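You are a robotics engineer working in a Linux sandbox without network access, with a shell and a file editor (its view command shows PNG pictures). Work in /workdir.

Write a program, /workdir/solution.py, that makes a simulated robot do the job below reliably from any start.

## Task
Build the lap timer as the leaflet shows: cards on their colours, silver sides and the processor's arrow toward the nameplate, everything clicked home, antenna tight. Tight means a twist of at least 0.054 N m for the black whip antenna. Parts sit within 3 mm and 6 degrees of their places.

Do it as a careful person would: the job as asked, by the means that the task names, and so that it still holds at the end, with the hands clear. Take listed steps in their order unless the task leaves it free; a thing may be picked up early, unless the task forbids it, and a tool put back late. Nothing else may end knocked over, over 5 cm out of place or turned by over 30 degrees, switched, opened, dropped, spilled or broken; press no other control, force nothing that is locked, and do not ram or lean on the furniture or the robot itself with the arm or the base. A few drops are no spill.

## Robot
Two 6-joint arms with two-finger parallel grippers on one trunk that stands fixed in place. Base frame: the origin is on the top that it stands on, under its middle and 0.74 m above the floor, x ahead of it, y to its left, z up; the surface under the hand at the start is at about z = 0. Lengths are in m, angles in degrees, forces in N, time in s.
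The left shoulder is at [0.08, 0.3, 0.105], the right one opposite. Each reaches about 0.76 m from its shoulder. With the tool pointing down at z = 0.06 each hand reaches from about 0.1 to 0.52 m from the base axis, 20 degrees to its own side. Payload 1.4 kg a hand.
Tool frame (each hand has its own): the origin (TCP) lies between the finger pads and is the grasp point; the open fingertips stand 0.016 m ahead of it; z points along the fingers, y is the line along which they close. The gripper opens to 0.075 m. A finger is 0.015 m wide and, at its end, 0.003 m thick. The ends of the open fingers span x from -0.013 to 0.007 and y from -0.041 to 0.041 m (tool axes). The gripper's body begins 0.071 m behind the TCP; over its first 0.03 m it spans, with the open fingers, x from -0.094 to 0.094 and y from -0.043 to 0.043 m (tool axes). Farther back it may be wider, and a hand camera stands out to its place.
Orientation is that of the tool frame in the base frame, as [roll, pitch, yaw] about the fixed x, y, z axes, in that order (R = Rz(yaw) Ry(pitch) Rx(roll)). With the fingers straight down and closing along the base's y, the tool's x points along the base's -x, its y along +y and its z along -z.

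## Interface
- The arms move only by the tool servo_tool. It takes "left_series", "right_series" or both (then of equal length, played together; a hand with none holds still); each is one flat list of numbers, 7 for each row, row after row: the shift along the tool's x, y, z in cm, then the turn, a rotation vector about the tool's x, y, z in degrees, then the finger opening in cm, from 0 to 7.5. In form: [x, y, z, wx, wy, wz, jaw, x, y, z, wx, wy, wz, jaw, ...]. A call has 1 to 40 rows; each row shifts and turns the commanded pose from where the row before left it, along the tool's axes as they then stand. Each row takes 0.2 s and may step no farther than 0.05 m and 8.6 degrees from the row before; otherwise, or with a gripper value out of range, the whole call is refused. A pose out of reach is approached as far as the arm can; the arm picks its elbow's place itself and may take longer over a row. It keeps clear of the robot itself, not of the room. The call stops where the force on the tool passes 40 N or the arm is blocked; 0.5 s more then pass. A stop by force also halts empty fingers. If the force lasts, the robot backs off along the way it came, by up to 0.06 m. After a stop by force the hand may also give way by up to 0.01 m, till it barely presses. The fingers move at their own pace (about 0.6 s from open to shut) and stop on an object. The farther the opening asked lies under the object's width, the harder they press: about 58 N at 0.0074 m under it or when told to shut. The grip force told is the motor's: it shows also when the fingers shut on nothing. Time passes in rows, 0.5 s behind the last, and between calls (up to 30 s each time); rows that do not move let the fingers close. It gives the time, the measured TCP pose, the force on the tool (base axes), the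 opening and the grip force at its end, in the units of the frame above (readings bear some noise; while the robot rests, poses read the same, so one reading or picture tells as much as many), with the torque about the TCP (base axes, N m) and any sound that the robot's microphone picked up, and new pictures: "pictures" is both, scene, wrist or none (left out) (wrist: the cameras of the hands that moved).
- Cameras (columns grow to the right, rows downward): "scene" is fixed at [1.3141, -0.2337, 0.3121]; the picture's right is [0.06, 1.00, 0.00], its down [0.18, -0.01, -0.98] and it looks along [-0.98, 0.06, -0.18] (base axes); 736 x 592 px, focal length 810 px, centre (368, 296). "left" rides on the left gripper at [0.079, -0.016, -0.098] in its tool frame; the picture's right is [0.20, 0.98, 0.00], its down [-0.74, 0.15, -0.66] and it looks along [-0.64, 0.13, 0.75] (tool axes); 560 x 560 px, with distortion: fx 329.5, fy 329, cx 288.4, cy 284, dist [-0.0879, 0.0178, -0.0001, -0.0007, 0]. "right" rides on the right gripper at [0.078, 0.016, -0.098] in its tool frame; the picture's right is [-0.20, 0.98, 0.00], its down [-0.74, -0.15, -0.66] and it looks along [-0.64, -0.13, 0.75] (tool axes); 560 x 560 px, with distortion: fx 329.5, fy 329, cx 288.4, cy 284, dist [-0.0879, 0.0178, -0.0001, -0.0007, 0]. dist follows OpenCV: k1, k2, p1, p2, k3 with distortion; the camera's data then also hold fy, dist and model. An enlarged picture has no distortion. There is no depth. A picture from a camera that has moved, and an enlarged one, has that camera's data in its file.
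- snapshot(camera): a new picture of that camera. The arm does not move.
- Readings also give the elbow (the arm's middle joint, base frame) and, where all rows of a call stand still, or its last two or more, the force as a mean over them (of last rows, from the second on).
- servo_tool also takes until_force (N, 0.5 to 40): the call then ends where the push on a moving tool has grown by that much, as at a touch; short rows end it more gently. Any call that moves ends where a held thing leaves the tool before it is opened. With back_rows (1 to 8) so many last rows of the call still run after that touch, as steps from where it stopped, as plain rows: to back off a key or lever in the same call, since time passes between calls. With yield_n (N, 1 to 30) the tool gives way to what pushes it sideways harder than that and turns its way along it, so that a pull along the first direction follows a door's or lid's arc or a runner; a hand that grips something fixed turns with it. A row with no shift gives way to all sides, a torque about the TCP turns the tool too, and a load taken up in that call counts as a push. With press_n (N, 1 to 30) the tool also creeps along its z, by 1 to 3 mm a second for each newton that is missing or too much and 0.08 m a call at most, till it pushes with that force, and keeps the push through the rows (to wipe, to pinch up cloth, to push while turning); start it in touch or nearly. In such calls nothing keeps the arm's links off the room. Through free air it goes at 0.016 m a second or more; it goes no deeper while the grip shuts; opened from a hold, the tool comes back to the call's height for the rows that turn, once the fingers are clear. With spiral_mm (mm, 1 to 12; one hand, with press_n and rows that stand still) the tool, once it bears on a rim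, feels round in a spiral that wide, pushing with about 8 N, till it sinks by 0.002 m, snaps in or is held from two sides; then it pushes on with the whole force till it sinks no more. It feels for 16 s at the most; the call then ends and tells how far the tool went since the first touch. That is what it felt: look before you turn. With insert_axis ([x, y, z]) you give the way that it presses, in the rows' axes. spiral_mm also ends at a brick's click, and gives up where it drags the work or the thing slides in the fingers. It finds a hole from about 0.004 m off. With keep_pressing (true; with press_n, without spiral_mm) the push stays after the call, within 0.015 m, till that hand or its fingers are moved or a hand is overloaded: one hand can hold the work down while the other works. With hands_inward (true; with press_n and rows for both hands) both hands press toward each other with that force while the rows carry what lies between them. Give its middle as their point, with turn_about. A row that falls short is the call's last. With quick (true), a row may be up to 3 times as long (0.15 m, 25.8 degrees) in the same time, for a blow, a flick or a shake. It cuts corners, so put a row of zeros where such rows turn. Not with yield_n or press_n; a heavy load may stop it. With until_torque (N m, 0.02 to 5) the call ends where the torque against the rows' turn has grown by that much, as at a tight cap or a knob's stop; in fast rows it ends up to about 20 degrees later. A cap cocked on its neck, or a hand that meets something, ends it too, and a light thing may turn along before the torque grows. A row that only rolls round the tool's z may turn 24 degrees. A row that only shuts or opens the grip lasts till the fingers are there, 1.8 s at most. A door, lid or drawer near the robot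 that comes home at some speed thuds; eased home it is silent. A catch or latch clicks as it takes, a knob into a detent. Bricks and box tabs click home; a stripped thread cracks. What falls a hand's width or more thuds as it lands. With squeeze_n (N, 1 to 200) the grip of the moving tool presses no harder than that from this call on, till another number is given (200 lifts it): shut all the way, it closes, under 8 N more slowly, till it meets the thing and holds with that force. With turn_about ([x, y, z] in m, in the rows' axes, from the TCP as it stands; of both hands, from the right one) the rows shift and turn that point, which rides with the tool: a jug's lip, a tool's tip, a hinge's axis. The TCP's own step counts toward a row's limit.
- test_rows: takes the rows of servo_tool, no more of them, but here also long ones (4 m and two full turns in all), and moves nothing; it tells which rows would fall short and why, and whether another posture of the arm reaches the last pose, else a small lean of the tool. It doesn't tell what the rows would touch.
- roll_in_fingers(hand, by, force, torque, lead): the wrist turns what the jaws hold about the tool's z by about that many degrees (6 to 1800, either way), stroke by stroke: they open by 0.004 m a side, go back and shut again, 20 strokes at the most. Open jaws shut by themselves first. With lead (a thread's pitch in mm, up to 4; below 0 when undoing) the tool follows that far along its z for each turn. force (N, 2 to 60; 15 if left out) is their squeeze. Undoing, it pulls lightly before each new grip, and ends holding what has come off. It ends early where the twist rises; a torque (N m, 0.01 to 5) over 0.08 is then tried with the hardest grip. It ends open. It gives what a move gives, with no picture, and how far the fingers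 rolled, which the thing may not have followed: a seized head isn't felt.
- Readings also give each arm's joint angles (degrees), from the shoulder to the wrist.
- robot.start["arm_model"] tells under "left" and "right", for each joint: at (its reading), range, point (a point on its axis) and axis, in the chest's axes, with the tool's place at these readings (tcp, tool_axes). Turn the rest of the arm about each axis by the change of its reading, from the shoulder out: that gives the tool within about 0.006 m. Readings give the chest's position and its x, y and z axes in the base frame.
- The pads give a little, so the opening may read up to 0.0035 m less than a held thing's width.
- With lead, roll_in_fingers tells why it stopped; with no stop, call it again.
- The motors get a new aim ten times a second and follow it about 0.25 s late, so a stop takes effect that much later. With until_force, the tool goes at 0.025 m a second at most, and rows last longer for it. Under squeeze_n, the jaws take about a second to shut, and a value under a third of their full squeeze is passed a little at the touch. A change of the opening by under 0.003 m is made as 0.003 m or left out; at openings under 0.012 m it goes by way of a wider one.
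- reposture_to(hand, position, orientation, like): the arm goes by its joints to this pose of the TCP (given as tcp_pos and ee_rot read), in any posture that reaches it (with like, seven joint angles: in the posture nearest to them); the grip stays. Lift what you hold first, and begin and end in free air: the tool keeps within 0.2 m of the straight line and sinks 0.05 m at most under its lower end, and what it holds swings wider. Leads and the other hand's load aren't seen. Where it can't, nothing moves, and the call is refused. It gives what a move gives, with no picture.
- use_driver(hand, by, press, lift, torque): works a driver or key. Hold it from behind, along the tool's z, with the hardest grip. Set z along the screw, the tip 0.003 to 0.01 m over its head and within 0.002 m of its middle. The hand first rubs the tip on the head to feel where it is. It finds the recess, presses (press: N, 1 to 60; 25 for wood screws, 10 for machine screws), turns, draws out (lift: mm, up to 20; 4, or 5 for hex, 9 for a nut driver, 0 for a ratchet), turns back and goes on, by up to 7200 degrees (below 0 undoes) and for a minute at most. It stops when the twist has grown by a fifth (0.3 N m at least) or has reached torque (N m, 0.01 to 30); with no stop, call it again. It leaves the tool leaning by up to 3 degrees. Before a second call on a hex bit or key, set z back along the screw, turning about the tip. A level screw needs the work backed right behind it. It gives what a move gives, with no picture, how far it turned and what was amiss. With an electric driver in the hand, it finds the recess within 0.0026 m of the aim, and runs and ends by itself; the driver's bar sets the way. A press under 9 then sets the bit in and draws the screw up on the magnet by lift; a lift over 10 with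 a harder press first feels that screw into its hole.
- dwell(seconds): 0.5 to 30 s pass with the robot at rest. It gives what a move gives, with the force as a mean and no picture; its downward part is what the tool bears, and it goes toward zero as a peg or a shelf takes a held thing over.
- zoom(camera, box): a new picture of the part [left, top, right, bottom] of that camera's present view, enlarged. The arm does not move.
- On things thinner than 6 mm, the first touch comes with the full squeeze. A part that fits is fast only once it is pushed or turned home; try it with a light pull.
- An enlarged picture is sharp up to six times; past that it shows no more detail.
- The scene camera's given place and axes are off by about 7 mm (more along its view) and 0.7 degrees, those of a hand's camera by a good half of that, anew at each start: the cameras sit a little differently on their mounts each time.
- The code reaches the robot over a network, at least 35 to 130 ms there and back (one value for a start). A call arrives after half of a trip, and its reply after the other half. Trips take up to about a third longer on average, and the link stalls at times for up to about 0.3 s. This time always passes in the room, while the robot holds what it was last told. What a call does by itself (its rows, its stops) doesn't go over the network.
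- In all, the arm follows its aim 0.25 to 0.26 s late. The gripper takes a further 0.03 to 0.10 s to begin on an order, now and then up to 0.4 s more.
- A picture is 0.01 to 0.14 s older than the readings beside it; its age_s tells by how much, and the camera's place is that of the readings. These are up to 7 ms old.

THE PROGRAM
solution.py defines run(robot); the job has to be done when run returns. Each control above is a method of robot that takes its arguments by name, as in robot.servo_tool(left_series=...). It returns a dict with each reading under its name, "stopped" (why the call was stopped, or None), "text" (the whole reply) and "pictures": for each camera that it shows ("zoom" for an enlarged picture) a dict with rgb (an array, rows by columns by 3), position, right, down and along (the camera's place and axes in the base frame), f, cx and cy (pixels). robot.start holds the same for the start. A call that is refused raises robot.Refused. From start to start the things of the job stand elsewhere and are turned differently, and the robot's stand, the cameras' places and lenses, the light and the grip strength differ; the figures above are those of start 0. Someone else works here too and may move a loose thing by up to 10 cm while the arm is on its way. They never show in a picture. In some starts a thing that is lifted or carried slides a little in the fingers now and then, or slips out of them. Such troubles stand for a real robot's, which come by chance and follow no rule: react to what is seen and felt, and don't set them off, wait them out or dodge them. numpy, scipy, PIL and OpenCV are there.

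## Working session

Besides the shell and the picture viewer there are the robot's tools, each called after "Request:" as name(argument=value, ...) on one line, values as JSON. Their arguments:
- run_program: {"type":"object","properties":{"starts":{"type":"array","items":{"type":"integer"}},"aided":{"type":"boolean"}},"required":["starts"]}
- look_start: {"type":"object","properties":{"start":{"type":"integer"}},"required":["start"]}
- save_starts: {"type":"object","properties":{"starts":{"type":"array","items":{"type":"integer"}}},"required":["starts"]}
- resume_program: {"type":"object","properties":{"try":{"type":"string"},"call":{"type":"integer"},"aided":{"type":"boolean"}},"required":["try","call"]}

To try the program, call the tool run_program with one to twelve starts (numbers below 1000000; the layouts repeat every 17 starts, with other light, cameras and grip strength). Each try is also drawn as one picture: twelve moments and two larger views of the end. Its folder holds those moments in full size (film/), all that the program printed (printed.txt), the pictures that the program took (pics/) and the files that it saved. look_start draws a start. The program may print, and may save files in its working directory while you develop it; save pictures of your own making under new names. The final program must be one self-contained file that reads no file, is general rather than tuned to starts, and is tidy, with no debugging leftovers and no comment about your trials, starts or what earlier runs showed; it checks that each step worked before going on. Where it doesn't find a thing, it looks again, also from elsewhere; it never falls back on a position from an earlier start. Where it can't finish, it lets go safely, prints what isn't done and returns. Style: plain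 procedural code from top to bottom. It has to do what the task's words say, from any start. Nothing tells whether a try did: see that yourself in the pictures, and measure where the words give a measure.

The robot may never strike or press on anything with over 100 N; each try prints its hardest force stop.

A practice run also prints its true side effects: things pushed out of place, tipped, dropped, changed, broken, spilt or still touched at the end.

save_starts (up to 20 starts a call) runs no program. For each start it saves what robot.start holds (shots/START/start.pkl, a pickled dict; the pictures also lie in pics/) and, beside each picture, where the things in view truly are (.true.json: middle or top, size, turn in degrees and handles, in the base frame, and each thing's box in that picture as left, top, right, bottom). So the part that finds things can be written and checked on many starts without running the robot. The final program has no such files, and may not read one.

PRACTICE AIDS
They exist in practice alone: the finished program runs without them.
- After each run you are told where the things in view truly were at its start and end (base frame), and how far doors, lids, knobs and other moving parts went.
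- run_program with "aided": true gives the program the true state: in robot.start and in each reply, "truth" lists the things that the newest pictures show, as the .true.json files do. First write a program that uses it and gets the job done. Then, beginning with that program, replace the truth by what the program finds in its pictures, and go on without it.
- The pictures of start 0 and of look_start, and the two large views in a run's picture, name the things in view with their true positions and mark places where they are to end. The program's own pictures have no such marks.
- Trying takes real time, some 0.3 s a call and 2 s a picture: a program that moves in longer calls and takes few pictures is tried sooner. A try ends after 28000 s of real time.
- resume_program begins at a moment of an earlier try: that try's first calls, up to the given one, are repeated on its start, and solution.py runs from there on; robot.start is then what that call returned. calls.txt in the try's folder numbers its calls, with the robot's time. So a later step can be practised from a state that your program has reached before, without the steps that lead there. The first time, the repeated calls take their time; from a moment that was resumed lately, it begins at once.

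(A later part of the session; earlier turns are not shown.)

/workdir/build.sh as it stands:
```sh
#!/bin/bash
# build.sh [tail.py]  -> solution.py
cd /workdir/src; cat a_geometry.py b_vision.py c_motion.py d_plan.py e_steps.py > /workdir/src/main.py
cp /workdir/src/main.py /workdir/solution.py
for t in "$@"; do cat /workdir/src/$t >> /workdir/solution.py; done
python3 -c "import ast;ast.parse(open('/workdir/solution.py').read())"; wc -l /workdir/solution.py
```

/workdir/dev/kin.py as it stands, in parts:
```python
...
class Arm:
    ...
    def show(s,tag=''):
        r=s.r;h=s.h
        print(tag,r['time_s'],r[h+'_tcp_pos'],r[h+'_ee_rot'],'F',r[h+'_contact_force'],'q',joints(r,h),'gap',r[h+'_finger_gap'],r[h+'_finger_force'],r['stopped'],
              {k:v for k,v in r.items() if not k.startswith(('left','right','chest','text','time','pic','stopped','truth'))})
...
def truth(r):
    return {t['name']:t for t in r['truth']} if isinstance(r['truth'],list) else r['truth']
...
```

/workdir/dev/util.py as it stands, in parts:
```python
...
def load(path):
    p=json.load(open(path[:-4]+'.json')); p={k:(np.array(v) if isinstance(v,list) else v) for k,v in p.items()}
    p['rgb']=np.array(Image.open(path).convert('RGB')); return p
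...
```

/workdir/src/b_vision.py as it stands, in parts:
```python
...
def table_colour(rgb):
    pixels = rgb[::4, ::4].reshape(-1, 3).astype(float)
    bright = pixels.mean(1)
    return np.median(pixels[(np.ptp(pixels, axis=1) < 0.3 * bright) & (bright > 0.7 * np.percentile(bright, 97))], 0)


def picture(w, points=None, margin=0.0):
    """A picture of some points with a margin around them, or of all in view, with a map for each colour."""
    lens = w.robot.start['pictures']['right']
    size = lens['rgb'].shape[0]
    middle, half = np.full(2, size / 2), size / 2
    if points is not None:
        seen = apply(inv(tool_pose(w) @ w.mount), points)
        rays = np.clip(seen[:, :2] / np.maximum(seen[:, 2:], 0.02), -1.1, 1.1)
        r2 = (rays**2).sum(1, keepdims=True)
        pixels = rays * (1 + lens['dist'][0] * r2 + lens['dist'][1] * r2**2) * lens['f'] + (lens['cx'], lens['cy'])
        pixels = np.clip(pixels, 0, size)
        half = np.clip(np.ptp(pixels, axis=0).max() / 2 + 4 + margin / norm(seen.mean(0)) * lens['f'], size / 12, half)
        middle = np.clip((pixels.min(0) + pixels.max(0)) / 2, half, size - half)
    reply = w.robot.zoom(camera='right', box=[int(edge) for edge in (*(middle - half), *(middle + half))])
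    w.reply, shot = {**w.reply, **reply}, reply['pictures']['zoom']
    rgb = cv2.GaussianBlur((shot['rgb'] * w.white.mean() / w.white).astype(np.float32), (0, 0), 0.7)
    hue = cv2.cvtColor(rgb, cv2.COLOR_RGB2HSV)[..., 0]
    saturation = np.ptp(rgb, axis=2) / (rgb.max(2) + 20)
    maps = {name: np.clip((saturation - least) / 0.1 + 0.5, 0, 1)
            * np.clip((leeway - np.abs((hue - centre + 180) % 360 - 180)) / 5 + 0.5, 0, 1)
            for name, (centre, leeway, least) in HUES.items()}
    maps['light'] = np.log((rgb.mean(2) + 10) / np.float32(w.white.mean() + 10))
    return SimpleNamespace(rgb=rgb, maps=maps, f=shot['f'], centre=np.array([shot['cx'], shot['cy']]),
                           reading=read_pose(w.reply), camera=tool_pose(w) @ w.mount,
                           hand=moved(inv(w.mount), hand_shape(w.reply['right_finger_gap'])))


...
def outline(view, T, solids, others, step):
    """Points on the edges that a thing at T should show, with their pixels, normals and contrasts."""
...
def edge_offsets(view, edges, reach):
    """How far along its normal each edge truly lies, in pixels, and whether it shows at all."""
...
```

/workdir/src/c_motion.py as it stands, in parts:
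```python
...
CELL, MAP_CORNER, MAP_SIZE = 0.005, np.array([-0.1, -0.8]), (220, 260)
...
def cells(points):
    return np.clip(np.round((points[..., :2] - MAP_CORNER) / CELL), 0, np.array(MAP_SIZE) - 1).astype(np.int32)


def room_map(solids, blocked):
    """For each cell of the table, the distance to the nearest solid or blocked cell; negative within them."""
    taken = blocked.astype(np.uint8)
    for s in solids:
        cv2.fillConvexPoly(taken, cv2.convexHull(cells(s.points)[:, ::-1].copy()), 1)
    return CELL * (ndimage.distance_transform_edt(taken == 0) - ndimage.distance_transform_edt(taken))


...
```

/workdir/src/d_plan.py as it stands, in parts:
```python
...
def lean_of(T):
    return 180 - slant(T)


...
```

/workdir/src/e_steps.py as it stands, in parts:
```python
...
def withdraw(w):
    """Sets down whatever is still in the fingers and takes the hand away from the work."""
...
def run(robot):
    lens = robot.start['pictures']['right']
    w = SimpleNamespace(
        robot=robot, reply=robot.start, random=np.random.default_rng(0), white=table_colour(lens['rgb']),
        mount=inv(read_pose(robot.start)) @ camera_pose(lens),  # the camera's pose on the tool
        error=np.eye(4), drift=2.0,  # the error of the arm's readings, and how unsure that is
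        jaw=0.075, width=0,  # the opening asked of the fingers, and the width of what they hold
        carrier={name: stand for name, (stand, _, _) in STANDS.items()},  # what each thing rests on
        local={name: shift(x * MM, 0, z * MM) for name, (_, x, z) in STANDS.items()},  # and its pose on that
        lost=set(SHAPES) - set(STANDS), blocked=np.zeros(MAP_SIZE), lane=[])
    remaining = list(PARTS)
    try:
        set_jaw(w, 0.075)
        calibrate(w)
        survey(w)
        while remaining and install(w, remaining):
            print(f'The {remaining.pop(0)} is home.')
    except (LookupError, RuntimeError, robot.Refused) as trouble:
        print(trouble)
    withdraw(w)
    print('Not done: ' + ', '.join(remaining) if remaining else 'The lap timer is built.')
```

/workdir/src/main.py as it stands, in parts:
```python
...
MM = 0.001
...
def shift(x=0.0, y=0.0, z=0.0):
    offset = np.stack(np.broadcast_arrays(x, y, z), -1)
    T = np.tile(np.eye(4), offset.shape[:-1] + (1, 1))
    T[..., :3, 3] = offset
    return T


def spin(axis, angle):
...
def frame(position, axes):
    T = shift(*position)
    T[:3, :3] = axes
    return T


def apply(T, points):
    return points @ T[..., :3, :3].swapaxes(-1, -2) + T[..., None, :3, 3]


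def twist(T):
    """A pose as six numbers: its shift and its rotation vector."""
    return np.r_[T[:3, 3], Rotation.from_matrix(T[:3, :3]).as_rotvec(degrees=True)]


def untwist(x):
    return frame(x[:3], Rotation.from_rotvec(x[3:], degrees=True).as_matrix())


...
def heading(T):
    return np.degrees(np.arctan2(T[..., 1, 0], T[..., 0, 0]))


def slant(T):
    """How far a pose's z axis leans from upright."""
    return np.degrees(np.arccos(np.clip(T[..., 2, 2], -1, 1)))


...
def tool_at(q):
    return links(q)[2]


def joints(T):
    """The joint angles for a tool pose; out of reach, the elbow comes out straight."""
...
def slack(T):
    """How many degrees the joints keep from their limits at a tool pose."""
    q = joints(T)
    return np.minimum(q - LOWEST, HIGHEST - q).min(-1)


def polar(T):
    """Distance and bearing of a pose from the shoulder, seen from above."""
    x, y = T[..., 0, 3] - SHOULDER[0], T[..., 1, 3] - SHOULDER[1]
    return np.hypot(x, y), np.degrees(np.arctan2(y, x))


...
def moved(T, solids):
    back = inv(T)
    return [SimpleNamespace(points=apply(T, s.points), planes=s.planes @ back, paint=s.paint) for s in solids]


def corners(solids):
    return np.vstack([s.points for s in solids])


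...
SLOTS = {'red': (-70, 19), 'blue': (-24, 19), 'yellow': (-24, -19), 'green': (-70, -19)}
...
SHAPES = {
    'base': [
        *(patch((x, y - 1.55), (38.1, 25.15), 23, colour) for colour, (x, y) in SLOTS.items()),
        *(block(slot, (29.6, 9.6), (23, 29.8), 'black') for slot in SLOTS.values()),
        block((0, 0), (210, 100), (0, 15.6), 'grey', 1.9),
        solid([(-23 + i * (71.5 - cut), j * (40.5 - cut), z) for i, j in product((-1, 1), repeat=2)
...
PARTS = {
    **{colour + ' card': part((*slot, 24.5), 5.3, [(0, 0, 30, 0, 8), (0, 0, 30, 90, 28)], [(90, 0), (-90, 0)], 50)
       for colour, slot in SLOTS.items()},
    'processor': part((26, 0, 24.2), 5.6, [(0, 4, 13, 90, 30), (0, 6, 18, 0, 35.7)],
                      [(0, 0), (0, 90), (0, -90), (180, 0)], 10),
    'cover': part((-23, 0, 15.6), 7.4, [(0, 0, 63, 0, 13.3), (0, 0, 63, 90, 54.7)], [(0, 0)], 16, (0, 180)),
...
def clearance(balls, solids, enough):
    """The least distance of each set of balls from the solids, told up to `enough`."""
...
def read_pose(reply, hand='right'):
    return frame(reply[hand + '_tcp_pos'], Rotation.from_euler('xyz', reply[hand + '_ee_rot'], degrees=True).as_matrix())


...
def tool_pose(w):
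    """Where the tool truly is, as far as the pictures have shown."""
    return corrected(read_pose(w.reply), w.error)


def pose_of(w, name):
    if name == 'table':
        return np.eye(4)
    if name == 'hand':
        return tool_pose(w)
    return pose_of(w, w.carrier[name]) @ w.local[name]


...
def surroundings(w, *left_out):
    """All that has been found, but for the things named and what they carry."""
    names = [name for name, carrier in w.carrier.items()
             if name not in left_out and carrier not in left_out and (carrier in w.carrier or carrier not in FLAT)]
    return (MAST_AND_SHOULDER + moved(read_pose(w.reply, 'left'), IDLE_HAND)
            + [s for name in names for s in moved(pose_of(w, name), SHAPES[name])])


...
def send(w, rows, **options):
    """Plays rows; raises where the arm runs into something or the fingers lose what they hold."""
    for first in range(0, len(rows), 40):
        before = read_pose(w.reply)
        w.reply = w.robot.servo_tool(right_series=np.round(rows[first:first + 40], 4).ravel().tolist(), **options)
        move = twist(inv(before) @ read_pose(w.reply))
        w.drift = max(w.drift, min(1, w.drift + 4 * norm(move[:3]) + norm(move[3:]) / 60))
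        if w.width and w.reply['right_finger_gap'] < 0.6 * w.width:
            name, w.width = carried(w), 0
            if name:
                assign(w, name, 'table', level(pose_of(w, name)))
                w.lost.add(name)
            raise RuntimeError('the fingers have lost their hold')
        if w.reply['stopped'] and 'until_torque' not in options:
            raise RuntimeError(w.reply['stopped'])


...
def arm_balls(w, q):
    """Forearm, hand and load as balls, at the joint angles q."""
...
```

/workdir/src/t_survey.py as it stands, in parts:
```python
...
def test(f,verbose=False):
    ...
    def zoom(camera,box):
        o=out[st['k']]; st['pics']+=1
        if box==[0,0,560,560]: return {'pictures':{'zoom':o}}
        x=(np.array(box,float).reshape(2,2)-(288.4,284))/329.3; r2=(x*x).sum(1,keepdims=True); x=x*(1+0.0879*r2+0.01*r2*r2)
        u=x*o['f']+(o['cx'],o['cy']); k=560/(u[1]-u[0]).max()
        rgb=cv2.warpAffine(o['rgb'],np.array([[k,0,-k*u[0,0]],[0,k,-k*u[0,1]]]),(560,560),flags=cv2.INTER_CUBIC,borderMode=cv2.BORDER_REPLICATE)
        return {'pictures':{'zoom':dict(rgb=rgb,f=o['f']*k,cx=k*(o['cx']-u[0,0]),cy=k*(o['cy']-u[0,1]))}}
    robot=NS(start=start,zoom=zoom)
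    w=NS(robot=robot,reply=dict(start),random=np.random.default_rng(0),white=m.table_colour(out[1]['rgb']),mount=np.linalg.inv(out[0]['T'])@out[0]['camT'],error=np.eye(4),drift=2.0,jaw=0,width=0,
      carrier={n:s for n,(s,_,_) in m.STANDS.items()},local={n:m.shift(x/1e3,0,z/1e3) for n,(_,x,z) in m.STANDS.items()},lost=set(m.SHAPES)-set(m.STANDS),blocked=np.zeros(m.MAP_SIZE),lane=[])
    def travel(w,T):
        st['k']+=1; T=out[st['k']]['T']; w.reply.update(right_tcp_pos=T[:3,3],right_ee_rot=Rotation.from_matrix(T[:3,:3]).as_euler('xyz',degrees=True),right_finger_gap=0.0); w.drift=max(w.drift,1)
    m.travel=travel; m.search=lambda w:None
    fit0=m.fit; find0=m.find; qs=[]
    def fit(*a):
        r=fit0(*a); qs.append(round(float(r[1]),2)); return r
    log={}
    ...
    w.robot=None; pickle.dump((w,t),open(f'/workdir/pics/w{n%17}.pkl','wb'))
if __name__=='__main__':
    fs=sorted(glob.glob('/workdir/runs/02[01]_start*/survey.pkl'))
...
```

```bash
cd /workdir/src; python3 - <<'E'
import re
s=open('b_vision.py').read()
s=s.replace("    lens = w.robot.start['pictures']['right']\n    size","    lens = w.lens\n    size")
open('b_vision.py','w').write(s)
s=open('e_steps.py').read()
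s=s.replace("robot=robot, reply=robot.start, random=np.random.default_rng(0), white=table_colour(lens['rgb']),","robot=robot, reply=robot.start, random=np.random.default_rng(0), lens=lens, white=table_colour(lens['rgb']),")
open('e_steps.py','w').write(s)
s=open('t_survey.py').read()
s=s.replace("w=NS(robot=robot,","w=NS(robot=robot,lens=start['pictures']['right'],")
open('t_survey.py','w').write(s)
E
cat > dbg.py <<'E'


# ======================================================================== debugging tail
import pickle, time, os, sys, traceback, builtins
np.set_printoptions(precision=1, suppress=True, linewidth=220)
D = SimpleNamespace(n=0, depth=0, log=open('log.txt', 'w', buffering=1), view=None, fits=[], w=None, truth={}, names=None, k=0, sub=0)
TN = {'base': 'timer base', 'card stand': 'receiver stand', 'parts stand': 'small parts stand', 'leaflet': 'leaflet',
      'processor': 'purple processor board', 'cover': 'clear cover', 'log stick': 'orange log stick', 'antenna': 'black whip antenna',
      **{c + ' card': c + ' receiver card' for c in SLOTS}}
def L(*a):
    builtins.print('  ' * D.depth + ' '.join(map(str, a)), file=D.log)
def print(*a):
    L('PRINT', *a); builtins.print(f'[{D.n}]', *a)
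def tw(T):
    return twist(T) * (1000, 1000, 1000, 1, 1, 1)
def pp(T):
    return f"({T[0,3]*1000:.0f},{T[1,3]*1000:.0f},{T[2,3]*1000:.0f} h{heading(T):.0f} s{slant(T):.0f})"
class Proxy:
    def __init__(s, r):
        s.r, s.start, s.Refused = r, r.start, r.Refused
    def __getattr__(s, name):
        def call(**k):
            D.n += 1; D.sub = 0
            try:
                r = getattr(s.r, name)(**k)
            except s.Refused as e:
                L(f'#{D.n} {name} REFUSED {e}'); raise
            if 'truth' in r:
                t = r['truth']
                D.truth.update(t if isinstance(t, dict) else {x['name']: x for x in t})
            if name == 'servo_tool':
                rows = np.array(k['right_series']).reshape(-1, 7)
                o = {a: b for a, b in k.items() if a != 'right_series'}
                L(f"#{D.n} t{r['time_s']:.0f} {len(rows)}r {rows[:,:6].sum(0)*(10,10,10,1,1,1)} j{rows[-1,6]*10:.0f} {o or ''} -> {pp(read_pose(r))} g{r['right_finger_gap']*1000:.1f} F{np.array(r['right_contact_force'])} Mz{r['right_wrist_torque'][2]:.2f} sl{slack(read_pose(r)):.0f}",
                  r.get('heard') or '', r['stopped'] or '')
            elif D.k == 0:
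                D.k = 1; L('zoom keys', list(r))
            return r
        return call
def traced(name, show=lambda *a, **k: '', top=False):
    f = globals()[name]
    def g(w, *a, **k):
        D.w = w
        if top and D.depth == 0 and D.names:
            state = {x: y for x, y in vars(w).items() if x != 'robot'}
            state['reply'] = {x: y for x, y in state['reply'].items() if x != 'pictures'}
            state['lens'] = {**w.lens, 'rgb': np.zeros((560, 1, 1), np.uint8)}; state['blocked'] = w.blocked.astype(bool)
            pickle.dump((state, D.names, D.truth), open(f's{D.n}.pkl', 'wb'))
        L(f'>{name}', show(w, *a, **k), f'@{D.n}' if top else ''); D.depth += 1; t0 = time.process_time()
        try:
            return f(w, *a, **k)
        except Exception as e:
            if not isinstance(e, (RuntimeError, LookupError)) or isinstance(e, (KeyError, IndexError)):
                L(traceback.format_exc())
            raise
        finally:
            D.depth -= 1
            if name.startswith('plan') and time.process_time() - t0 > 2: L(f'  cpu {time.process_time() - t0:.1f}')
    globals()[name] = g
_fit = fit
def fit(view, T, solids, others, expected, leeway):
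    r = _fit(view, T, solids, others, expected, leeway)
    D.fits.append((view, T, solids, others, expected, leeway, *r))
    return r
def overlay(tag):
    if not D.fits: return
    view, T, solids, others, expected, lee, seen, q = max(D.fits, key=lambda f: f[-1])
    im = np.clip(view.rgb, 0, 255).astype(np.uint8)[..., ::-1].copy()
    for P, col in ((expected, (255, 128, 0)), (seen, (0, 0, 255))):
        e = outline(view, P, solids, others, 7)
        if P is seen and len(e.points):
            off, sh = edge_offsets(view, e, 3); ok = sh & (np.abs(off) < 1.5)
        for i, p in enumerate(e.pixels):
            cv2.circle(im, tuple((p * 16).astype(int)), 14, (0, 255, 0) if P is seen and ok[i] else col, -1, cv2.LINE_AA, 4)
    cv2.putText(im, f'{D.n} {tag} {q:.2f}', (4, 18), 0, 0.6, (255, 0, 255), 2)
    D.sub += 1
    cv2.imwrite(f"v{D.n:04d}_{tag.replace(' ', '')}{D.sub if D.sub > 1 else ''}.jpg", im, [1, 85])
def raw(view):
    return dict(rgb=np.clip(view.rgb, 0, 255).astype(np.uint8), f=view.f, centre=view.centre, reading=view.reading, camera=view.camera)
def vs_truth(w, name):
    t = D.truth.get(TN[name])
    if not t: return ''
    T = pose_of(w, name); ref = 'base' if name != 'base' and 'base' in w.carrier and w.carrier[name] in ('base', 'hand') else None
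    pts = corners(SHAPES[name]); c = apply(T, (pts.min(0) + pts.max(0))[None] / 2)[0]
    if ref and TN[ref] in D.truth:
        b = D.truth[TN[ref]]; B = shift(*b['centre'][:2]) @ spin(Z, b['yaw'])
        tc = apply(inv(B), np.array([t['centre']]))[0]; c = apply(inv(pose_of(w, ref)), c[None])[0]
        return f"| inbase est {c*1000} true {tc*1000} yaw {heading(inv(pose_of(w, ref)) @ T):.1f}/{(t['yaw']-b['yaw']+180)%360-180:.1f} tilt {slant(T):.1f}/{t['tilt']}"
    return f"| err {(c - t['centre'])*1000} yaw {(heading(T)-t['yaw']+180)%360-180:.1f} tilt {slant(T):.1f}/{t['tilt']}"
_look = look
def look(w, name, doubt=1 * MM, focus=None):
    D.fits = []; before = inv(tool_pose(w)) @ pose_of(w, name); drift = w.drift
    ok = _look(w, name, doubt, focus)
    L(f"#{D.n} look {name} d{doubt*1000:.0f} dr{drift:.2f} q", *(f'{f[-1]:.2f}' for f in D.fits), 'OK' if ok else 'FAIL',
      tw(inv(before) @ inv(tool_pose(w)) @ pose_of(w, name)), vs_truth(w, name))
    overlay(name)
    return ok
_find = find
def find(w, name, overview):
    D.fits = []
    ok = _find(w, name, overview)
    if D.fits:
        L(f"#{D.n} find {name} q", *(f'{f[-1]:.2f}' for f in D.fits), f'FOUND {pp(pose_of(w, name))} {vs_truth(w, name)}' if ok else '')
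        overlay('f' + name)
    return ok
_calibrate = calibrate
def calibrate(w):
    D.fits = []; m = w.mount; _calibrate(w); overlay('cal'); L('calibrate', D.fits[-1][-1], tw(w.mount @ inv(m)))
_plan_move = plan_move
def plan_move(w, name, to_base):
    r = _plan_move(w, name, to_base)
    L(f'grasp {r[0][:3,3]*1000} lean {lean_of(r[0]):.0f} z{r[0][:3,2]*10} w{r[1]*1000:.0f} -> {r[2]} {pp(r[3])}')
    return r
_plan_slide = plan_slide
def plan_slide(w, names):
    r = _plan_slide(w, names); L('slide', len(r), pp(r[0]), pp(r[-1])); return r
_survey = survey
def survey(w):
    _survey(w)
    L('error', tw(w.error), 'blocked', w.blocked.sum())
    cv2.imwrite('map.png', np.dstack([w.blocked * 255, (room_map(surroundings(w), np.zeros(MAP_SIZE)) < 0) * 255, 0 * w.blocked]).astype(np.uint8)[::-1, ::-1])
_install = install
def install(w, names):
    D.names = list(names)
    if STOP and STOP(w, names): raise LookupError('debug stop')
    return _install(w, names)
for n_ in ('search', 'move_part', 'bring_base', 'screw_home', 'press_home'):
    traced(n_, lambda w, *a: a if a and isinstance(a[0], str) else '', True)
for n_ in ('survey', 'pull_cover', 'slide_base', 'back_off', 'withdraw', 'let_go', 'plan_slide'):
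    traced(n_)
for n_ in ('grip', 'close_in', 'lift', 'put', 'plan_move'):
    traced(n_, lambda w, *a: a[0])
traced('travel', lambda w, T: pp(T))
STOP, RESUME = None, None
_run = run
def run(robot):
    robot = Proxy(robot); t0 = time.process_time()
    if not RESUME:
        _run(robot)
    else:
        state, remaining, D.truth = pickle.load(open(f'/workdir/runs/{RESUME[0]}/s{RESUME[1]}.pkl', 'rb'))
        w = SimpleNamespace(**state, robot=robot); D.n = RESUME[1]; w.reply = {**w.reply, **robot.start}
        try:
            while remaining and install(w, remaining):
                print(f'The {remaining.pop(0)} is home.')
        except LookupError as e:
            print(e)
        withdraw(w)
    builtins.print(f'calls {D.n} cpu {time.process_time() - t0:.0f}')
E
cd ..; ./build.sh dbg.py
```

```text
1448 /workdir/solution.py
```

Request:
run_program(starts=[0], aided=true)

```text
start 0: the program crashed; ended at 1 s after 2 calls; force stops 0; side effects: none; picture: runs/022_start0/film.png
truly, at the start (base frame, m): timer base middle [0.485, -0.108, 0.015], turned 91.0 degrees; red receiver card middle [0.234, -0.11, 0.025], turned -2.0 degrees; blue receiver card middle [0.334, -0.113, 0.025], turned -2.0 degrees; green receiver card middle [0.284, -0.111, 0.025], turned -2.0 degrees; yellow receiver card middle [0.184, -0.108, 0.025], turned -2.0 degrees; purple processor board middle [0.33, -0.183, 0.01], turned -152.0 degrees; clear cover middle [0.678, -0.165, 0.035], turned 176.0 degrees; orange log stick middle [0.269, -0.028, 0.03], turned 6.0 degrees; black whip antenna middle [0.207, -0.035, 0.059], turned 96.0 degrees; leaflet middle [0.461, 0.162, 0.133], turned 6.0 degrees; receiver stand middle [0.259, -0.11, 0.007], turned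 -2.0 degrees; small parts stand middle [0.274, -0.027, 0.009], turned 6.0 degrees
truly, at the end (base frame, m): timer base middle [0.485, -0.108, 0.015], turned 91.0 degrees; red receiver card middle [0.234, -0.11, 0.025], turned -2.0 degrees; blue receiver card middle [0.334, -0.113, 0.025], turned -2.0 degrees; green receiver card middle [0.284, -0.111, 0.025], turned -2.0 degrees; yellow receiver card middle [0.184, -0.108, 0.025], turned -2.0 degrees; purple processor board middle [0.33, -0.183, 0.01], turned -152.0 degrees; clear cover middle [0.678, -0.165, 0.035], turned 176.0 degrees; orange log stick middle [0.269, -0.028, 0.03], turned 6.0 degrees; black whip antenna middle [0.207, -0.035, 0.059], turned 96.0 degrees; leaflet middle [0.461, 0.162, 0.133], turned 6.0 degrees; receiver stand middle [0.259, -0.11, 0.007], turned -2.0 degrees; small parts stand middle [0.274, -0.027, 0.009], turned 6.0 degrees
Traceback (most recent call last):
  File "solution.py", line 1438, in run
    _run(robot)
    ~~~~^^^^^^^
  File "solution.py", line 1293, in run
    survey(w)
    ~~~~~~^^^
  File "solution.py", line 1350, in g
    return f(w, *a, **k)
  File "solution.py", line 1418, in survey
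    _survey(w)
    ~~~~~~~^^^
  File "solution.py", line 827, in survey
    travel(w, T)
    ~~~~~~^^^^^^
  File "solution.py", line 1350, in g
    return f(w, *a, **k)
  File "solution.py", line 741, in travel
    send(w, rows_along(w, path, 0.03 if carried(w) else 0.045))
            ~~~~~~~~~~^^^^^^^^^^^^^^^^^^^^^^^^^^^^^^^^^^^^^^^^
  File "solution.py", line 692, in rows_along
    readings, rows = corrected(np.array(path), inv(w.error)), []
                     ~~~~~~~~~^^^^^^^^^^^^^^^^^^^^^^^^^^^^^^
  File "solution.py", line 319, in corrected
    link = unrolled(T)
  File "solution.py", line 315, in unrolled
    return T @ shift(-TOOL[0, 3]) @ spin(Z, -joints(T)[5])
           ~~~~~~~~~~~~~~~~~~~~~~~^~~~~~~~~~~~~~~~~~~~~~~~
ValueError: operands could not be broadcast together with remapped shapes [original->remapped]: (9,4,4)->(9,newaxis,newaxis) (6,4,4)->(6,newaxis,newaxis)  and requested shape (4,4)
```

```bash
cd /workdir/src; sed -i 's/spin(Z, -joints(T)\[5\])/spin(Z, -joints(T)[..., 5])/' a_geometry.py
cat > t_plan.py <<'E'
"""kinematic mock: whole flow with perfect sight. usage: t_plan.py v|q layout..."""
import pickle,sys,time,json,glob,numpy as np,traceback
import main as m
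from types import SimpleNamespace as NS
from scipy.spatial.transform import Rotation
np.set_printoptions(precision=1,suppress=True,linewidth=200)
NAMES={'base':'timer base','card stand':'receiver stand','parts stand':'small parts stand','leaflet':'leaflet','processor':'purple processor board','cover':'clear cover'}
def pp(T): return f"({T[0,3]*1000:.0f},{T[1,3]*1000:.0f},{T[2,3]*1000:.0f} h{m.heading(T):.0f} s{m.slant(T):.0f} r{m.polar(T)[0]*1000:.0f})"
O={k:getattr(m,k) for k in dir(m) if callable(getattr(m,k))}
def world(n):
    w,t=pickle.load(open(f'/workdir/pics/w{n}.pkl','rb'))
    w.error=np.eye(4); w.lost=set()
    for k,v in NAMES.items():
        old=w.local.get(k); pts=m.corners(m.SHAPES[k]); c=(pts.min(0)+pts.max(0))/2
        T=m.spin(2,t[v]['yaw'])
        if t[v]['tilt']>2 and old is not None and n!=5: T=m.frame((0,0,0),old[:3,:3])
        T=m.shift(*t[v]['centre'][:2]-m.apply(T,c[None])[0,:2],-m.apply(T,pts)[:,2].min())@T
        w.carrier[k]='table'; w.local[k]=T
    return w
def test(n,verbose):
    w=world(n); S=NS(cmd=m.read_pose(w.reply),width=0,strokes=0,calls=0,rows=0,pics=0,worst=(1,''),ctx='',minslack=(99,''))
    class Refused(Exception): pass
    def servo_tool(right_series,**o):
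        rows=np.array(right_series).reshape(-1,7); S.calls+=1; S.rows+=len(rows)
        for r in rows:
            assert np.linalg.norm(r[:3])<=5 and np.linalg.norm(r[3:6])<=(24 if abs(r[3])+abs(r[4])+np.linalg.norm(r[:3])<1e-3 else 8.6),r
            S.cmd=S.cmd@m.untwist(r[:6]*(.01,.01,.01,1,1,1))
            sl=m.slack(S.cmd)
            if sl<S.minslack[0]: S.minslack=(round(float(sl),1),S.ctx)
        T=m.tool_at(np.clip(m.joints(S.cmd),m.LOWEST,m.HIGHEST)); S.cmd=T
        S.strokes+='until_torque' in o
        return {**w.reply,'right_tcp_pos':T[:3,3],'right_ee_rot':Rotation.from_matrix(T[:3,:3]).as_euler('xyz',degrees=True),'right_finger_gap':max(rows[-1,6]/100,S.width if rows[-1,6]==0 else 0),
           'heard':'snap' if o.get('press_n',0)>9 else '','stopped':'torque' if 'until_torque' in o and S.strokes>3 else None}
    w.robot=NS(servo_tool=servo_tool,Refused=Refused)
    def look(w,name,doubt=0,focus=None):
        S.pics+=1
        if name=='antenna' and w.carrier[name]=='base': w.local[name]=m.PARTS[name].seats[0]
        return True
    m.look=look
    def close_in(w,name,grasp,width,focus=None): S.width=width; return O['close_in'](w,name,grasp,width,focus)
    def let_go(w): S.width=0; return O['let_go'](w)
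    m.close_in=close_in; m.let_go=let_go
    ev=[]
    def E(s):
        ev.append(s)
        if verbose: print('   ',s)
    def put(w,name,host,seat):
        S.ctx='put '+name; g=np.linalg.inv(w.local[name])
        E(f"put {name} lean{m.lean_of(g):.0f} w{w.width*1000:.0f} {host}"+(pp(seat) if host=='table' else '')); return O['put'](w,name,host,seat)
    def grip(w,name,grasp,*a):
        S.ctx='grip '+name
        if verbose: E(f"grip {name} {grasp[:3,3]*1000} lean{m.lean_of(m.pose_of(w,name)@grasp):.0f} at {pp(m.pose_of(w,name))}")
        return O['grip'](w,name,grasp,*a)
    def slide_base(w,path):
        O['slide_base'](w,path); E(f"slide {len(path)} {pp(path[0])}->{pp(m.pose_of(w,'base'))} goal {pp(path[-1])}")
    def pull_cover(w):
        S.ctx='pull'; O['pull_cover'](w); E('pull '+pp(m.pose_of(w,'cover')))
    m.put=put; m.grip=grip; m.slide_base=slide_base; m.pull_cover=pull_cover; m.print=lambda *a:E('!!'+' '.join(map(str,a)))
    t0=time.time(); rem=list(m.PARTS)
    try:
        while rem and m.install(w,rem): rem.pop(0)
        m.withdraw(w)
    except Exception: traceback.print_exc()
    print(n,'left',rem,'%.0fs'%(time.time()-t0),'calls',S.calls,'rows',S.rows,'pics',S.pics,'slack',S.minslack)
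    if not verbose: print('    '+'; '.join(e for e in ev if not (e.startswith('put') and e.endswith('base') and int(e.split('lean')[1].split()[0])<=10)))
if __name__=='__main__':
    for i in map(int,sys.argv[2:]): test(i,sys.argv[1]=='v')
E
cd ..; ./build.sh dbg.py; cd src; OMP_NUM_THREADS=1 python3 t_plan.py v 0
```

```text
1448 /workdir/solution.py
    grip base [-24.   19.   40.5] lean0 at (485,-108,0 h91 s0 r466)
    slide 16 (485,-108,0 h91 s0 r466)->(345,-308,0 h31 s0 r285) goal (345,-308,0 h31 s0 r285)
    grip red card [-0.  0. 40.] lean0 at (234,-109,7 h-2 s0 r258)
    put red card lean0 w8 base
    grip blue card [-0.  0. 40.] lean0 at (334,-113,7 h-2 s0 r332)
    put blue card lean0 w8 base
    grip yellow card [-0.  0. 40.] lean0 at (184,-107,7 h-2 s0 r229)
    put yellow card lean0 w8 base
    grip green card [-0.  0. 40.] lean0 at (284,-111,7 h-2 s0 r293)
    put green card lean0 w8 base
    grip processor [ 0.   5.3 22.9] lean8 at (330,-183,0 h-152 s0 r294)
    put processor lean8 w30 base
    grip cover [ 7.1 -0.  70.1] lean45 at (678,-165,0 h176 s0 r633)
    put cover lean45 w13 table(156,109,0 h-91 s0 r420)
    grip cover [ 0.  0. 73.] lean0 at (156,109,0 h-91 s0 r420)
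    !!cover: there is no free way for the hand
    grip cover [ 0.  0. 73.] lean0 at (156,109,0 h-91 s0 r420)
    !!cover: there is no free way for the hand
    grip cover [ 0.  0. 73.] lean0 at (156,109,0 h-91 s0 r420)
    !!cover: there is no free way for the hand
    grip cover [ 0.  0. 73.] lean0 at (156,109,0 h-91 s0 r420)
    !!cover: there is no free way for the hand
    grip cover [ 0.  0. 73.] lean0 at (156,109,0 h-91 s0 r420)
    !!cover: there is no free way for the hand
    grip cover [ 0.  0. 73.] lean0 at (156,109,0 h-91 s0 r420)
    !!cover: there is no free way for the hand
    grip cover [ 0.  0. 73.] lean0 at (156,109,0 h-91 s0 r420)
    !!cover: there is no free way for the hand
    grip cover [ 0.  0. 73.] lean0 at (156,109,0 h-91 s0 r420)
    !!cover: there is no free way for the hand
    grip cover [ 0.  0. 73.] lean0 at (156,109,0 h-91 s0 r420)
    !!cover: there is no free way for the hand
    grip cover [ 0.  0. 73.] lean0 at (156,109,0 h-91 s0 r420)
    !!cover: there is no free way for the hand
0 left ['cover', 'log stick', 'antenna'] 6s calls 191 rows 786 pics 84 slack (3.0, 'grip cover')
```

```bash
cd /workdir/src; cat > t_map.py <<'E'
import sys,cv2,numpy as np,main as m,t_plan
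ims=[]
for n in map(int,sys.argv[1:]):
    w=t_plan.world(n)
    im=np.dstack([w.blocked*255,(m.room_map(m.surroundings(w),np.zeros(m.MAP_SIZE))<0)*255,0*w.blocked]).astype(np.uint8)
    c=m.cells(m.SHOULDER); 
    for r in (0.2,0.4,0.6): cv2.circle(im,(int(c[1]),int(c[0])),int(r/m.CELL),(0,0,160),1)
    im=np.ascontiguousarray(im[::-1,::-1]); cv2.putText(im,str(n),(5,20),0,0.7,(255,255,255),2); cv2.rectangle(im,(0,0),(259,219),(255,255,255)); ims.append(im)
while len(ims)%4: ims.append(ims[0]*0)
cv2.imwrite('/workdir/pics/maps.png',np.vstack([np.hstack(ims[i:i+4]) for i in range(0,len(ims),4)]))
E
python3 t_map.py 0 1 2 3 4 5 6 7 8 9 10 11 12 13 15 16
```

```text
Traceback (most recent call last):
  File "/workdir/src/t_map.py", line 4, in <module>
    w=t_plan.world(n)
  File "/workdir/src/t_plan.py", line 11, in world
    w,t=pickle.load(open(f'/workdir/pics/w{n}.pkl','rb'))
                    ~~~~^^^^^^^^^^^^^^^^^^^^^^^^^^^^^^^^
FileNotFoundError: [Errno 2] No such file or directory: '/workdir/pics/w2.pkl'
```

View /workdir/pics/maps.png

```text
The path /workdir/pics/maps.png does not exist. Please provide a valid path.
```

```bash
cd /workdir/src; ls ../pics/w*.pkl; ls ../runs/02[01]_start*/survey.pkl | cat -n
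```

```text
../pics/w0.pkl
../pics/w1.pkl
../pics/w10.pkl
../pics/w11.pkl
../pics/w12.pkl
../pics/w13.pkl
../pics/w15.pkl
../pics/w16.pkl
../pics/w3.pkl
../pics/w4.pkl
../pics/w5.pkl
../pics/w6.pkl
../pics/w7.pkl
../pics/w8.pkl
../pics/w9.pkl
     1	../runs/020_start17/survey.pkl
     2	../runs/020_start18/survey.pkl
     3	../runs/020_start19/survey.pkl
     4	../runs/020_start20/survey.pkl
     5	../runs/020_start21/survey.pkl
     6	../runs/020_start22/survey.pkl
     7	../runs/020_start23/survey.pkl
     8	../runs/020_start24/survey.pkl
     9	../runs/020_start25/survey.pkl
    10	../runs/021_start26/survey.pkl
    11	../runs/021_start27/survey.pkl
    12	../runs/021_start28/survey.pkl
    13	../runs/021_start29/survey.pkl
    14	../runs/021_start30/survey.pkl
    15	../runs/021_start32/survey.pkl
    16	../runs/021_start33/survey.pkl
```

```bash
cd /workdir/src; OMP_NUM_THREADS=1 python3 t_survey.py q 2; python3 t_map.py 0 1 2 3 4 5 6 7 8 9 10 11 12 13 15 16
```

```text
19 15s 40 pics lost 
    base [-4.9  9.5] 2.0 tilt 0/0 v0:0.14 v1:0.63*
    leaflet [-9.   6.6] 1.1 tilt 0/0 v0:0.08 v1:0.96*
    processor [-8.9  0.5] 0.8 tilt 4/0 v2:0.71*
    cover [-12.9  13.1] 1.8 tilt 1/0 v2:0.5 v3:0.2 v4:0.33 v5:0.49 v6:0.8*
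```

View /workdir/pics/maps.png

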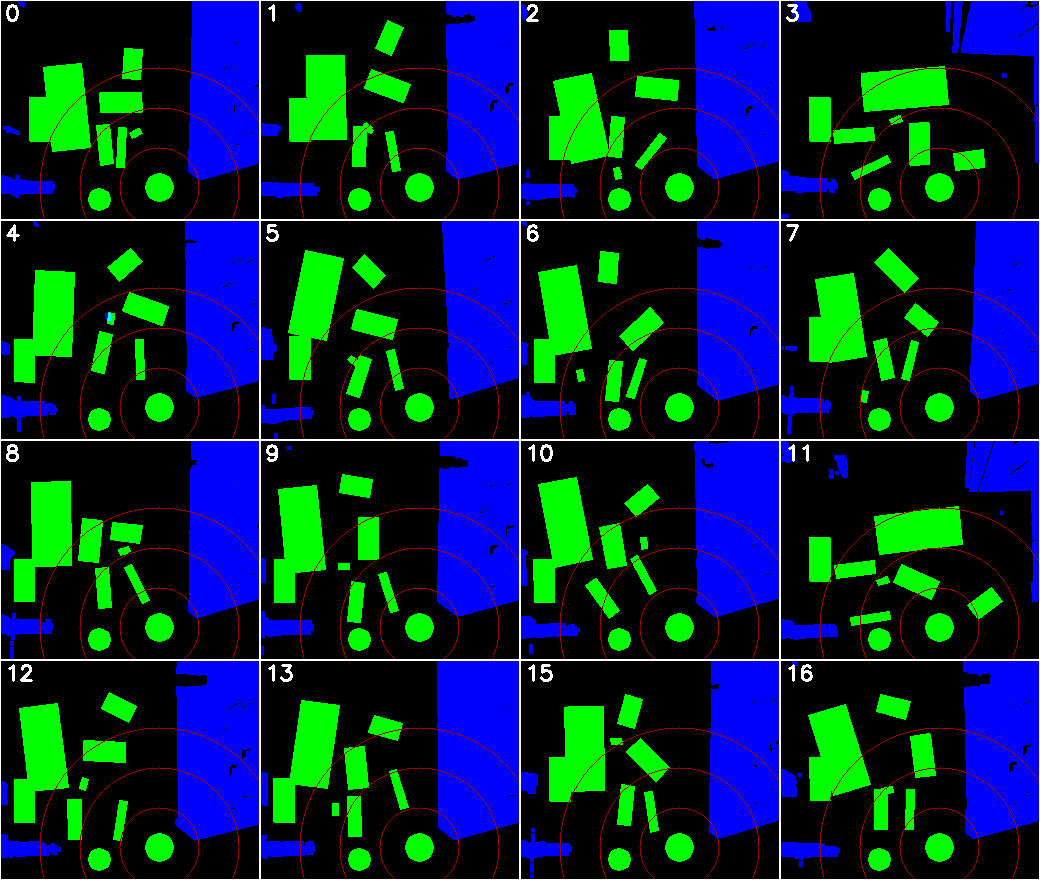

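```bash
cd /workdir/src; cat > /tmp/d1.py <<'E'
import sys; sys.path.insert(0,'/workdir/src')
import main as m, t_plan, numpy as np
tr=m.travel
def travel(w,T):
    try: tr(w,T)
    except RuntimeError:
        for q in (m.joints(m.tool_pose(w)),m.joints(T)):
            b=m.arm_balls(w,q); print(q,t_plan.pp(m.tool_at(q)))
            for n in list(w.carrier)+['mast','idle']:
                s=m.MAST_AND_SHOULDER if n=='mast' else m.moved(m.read_pose(w.reply,'left'),m.IDLE_HAND) if n=='idle' else m.moved(m.pose_of(w,n),m.SHAPES[n])
                g=m.clearance(b[:,None],s,0.04)
                if g.min()<0.02: print(n,g.min(),g.argmin(),len(b))
        sys.exit()
m.travel=travel
t_plan.test(0,True)
E
python3 /tmp/d1.py | tail
```

```text
    grip green card [-0.  0. 40.] lean0 at (284,-111,7 h-2 s0 r293)
    put green card lean0 w8 base
    grip processor [ 0.   5.3 22.9] lean8 at (330,-183,0 h-152 s0 r294)
    put processor lean8 w30 base
    grip cover [ 7.1 -0.  70.1] lean45 at (678,-165,0 h176 s0 r633)
    put cover lean45 w13 table(156,109,0 h-91 s0 r420)
    grip cover [ 0.  0. 73.] lean0 at (156,109,0 h-91 s0 r420)
[ 72.3  -1.  121.3  16.   78.2 -12.1] (155,80,95 h-91 s135 r392)
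[ 82.8  32.5  64.2  83.2  90.  -96.3] (156,109,118 h-1 s180 r420)
mast -0.0046549974424243 0 61
```

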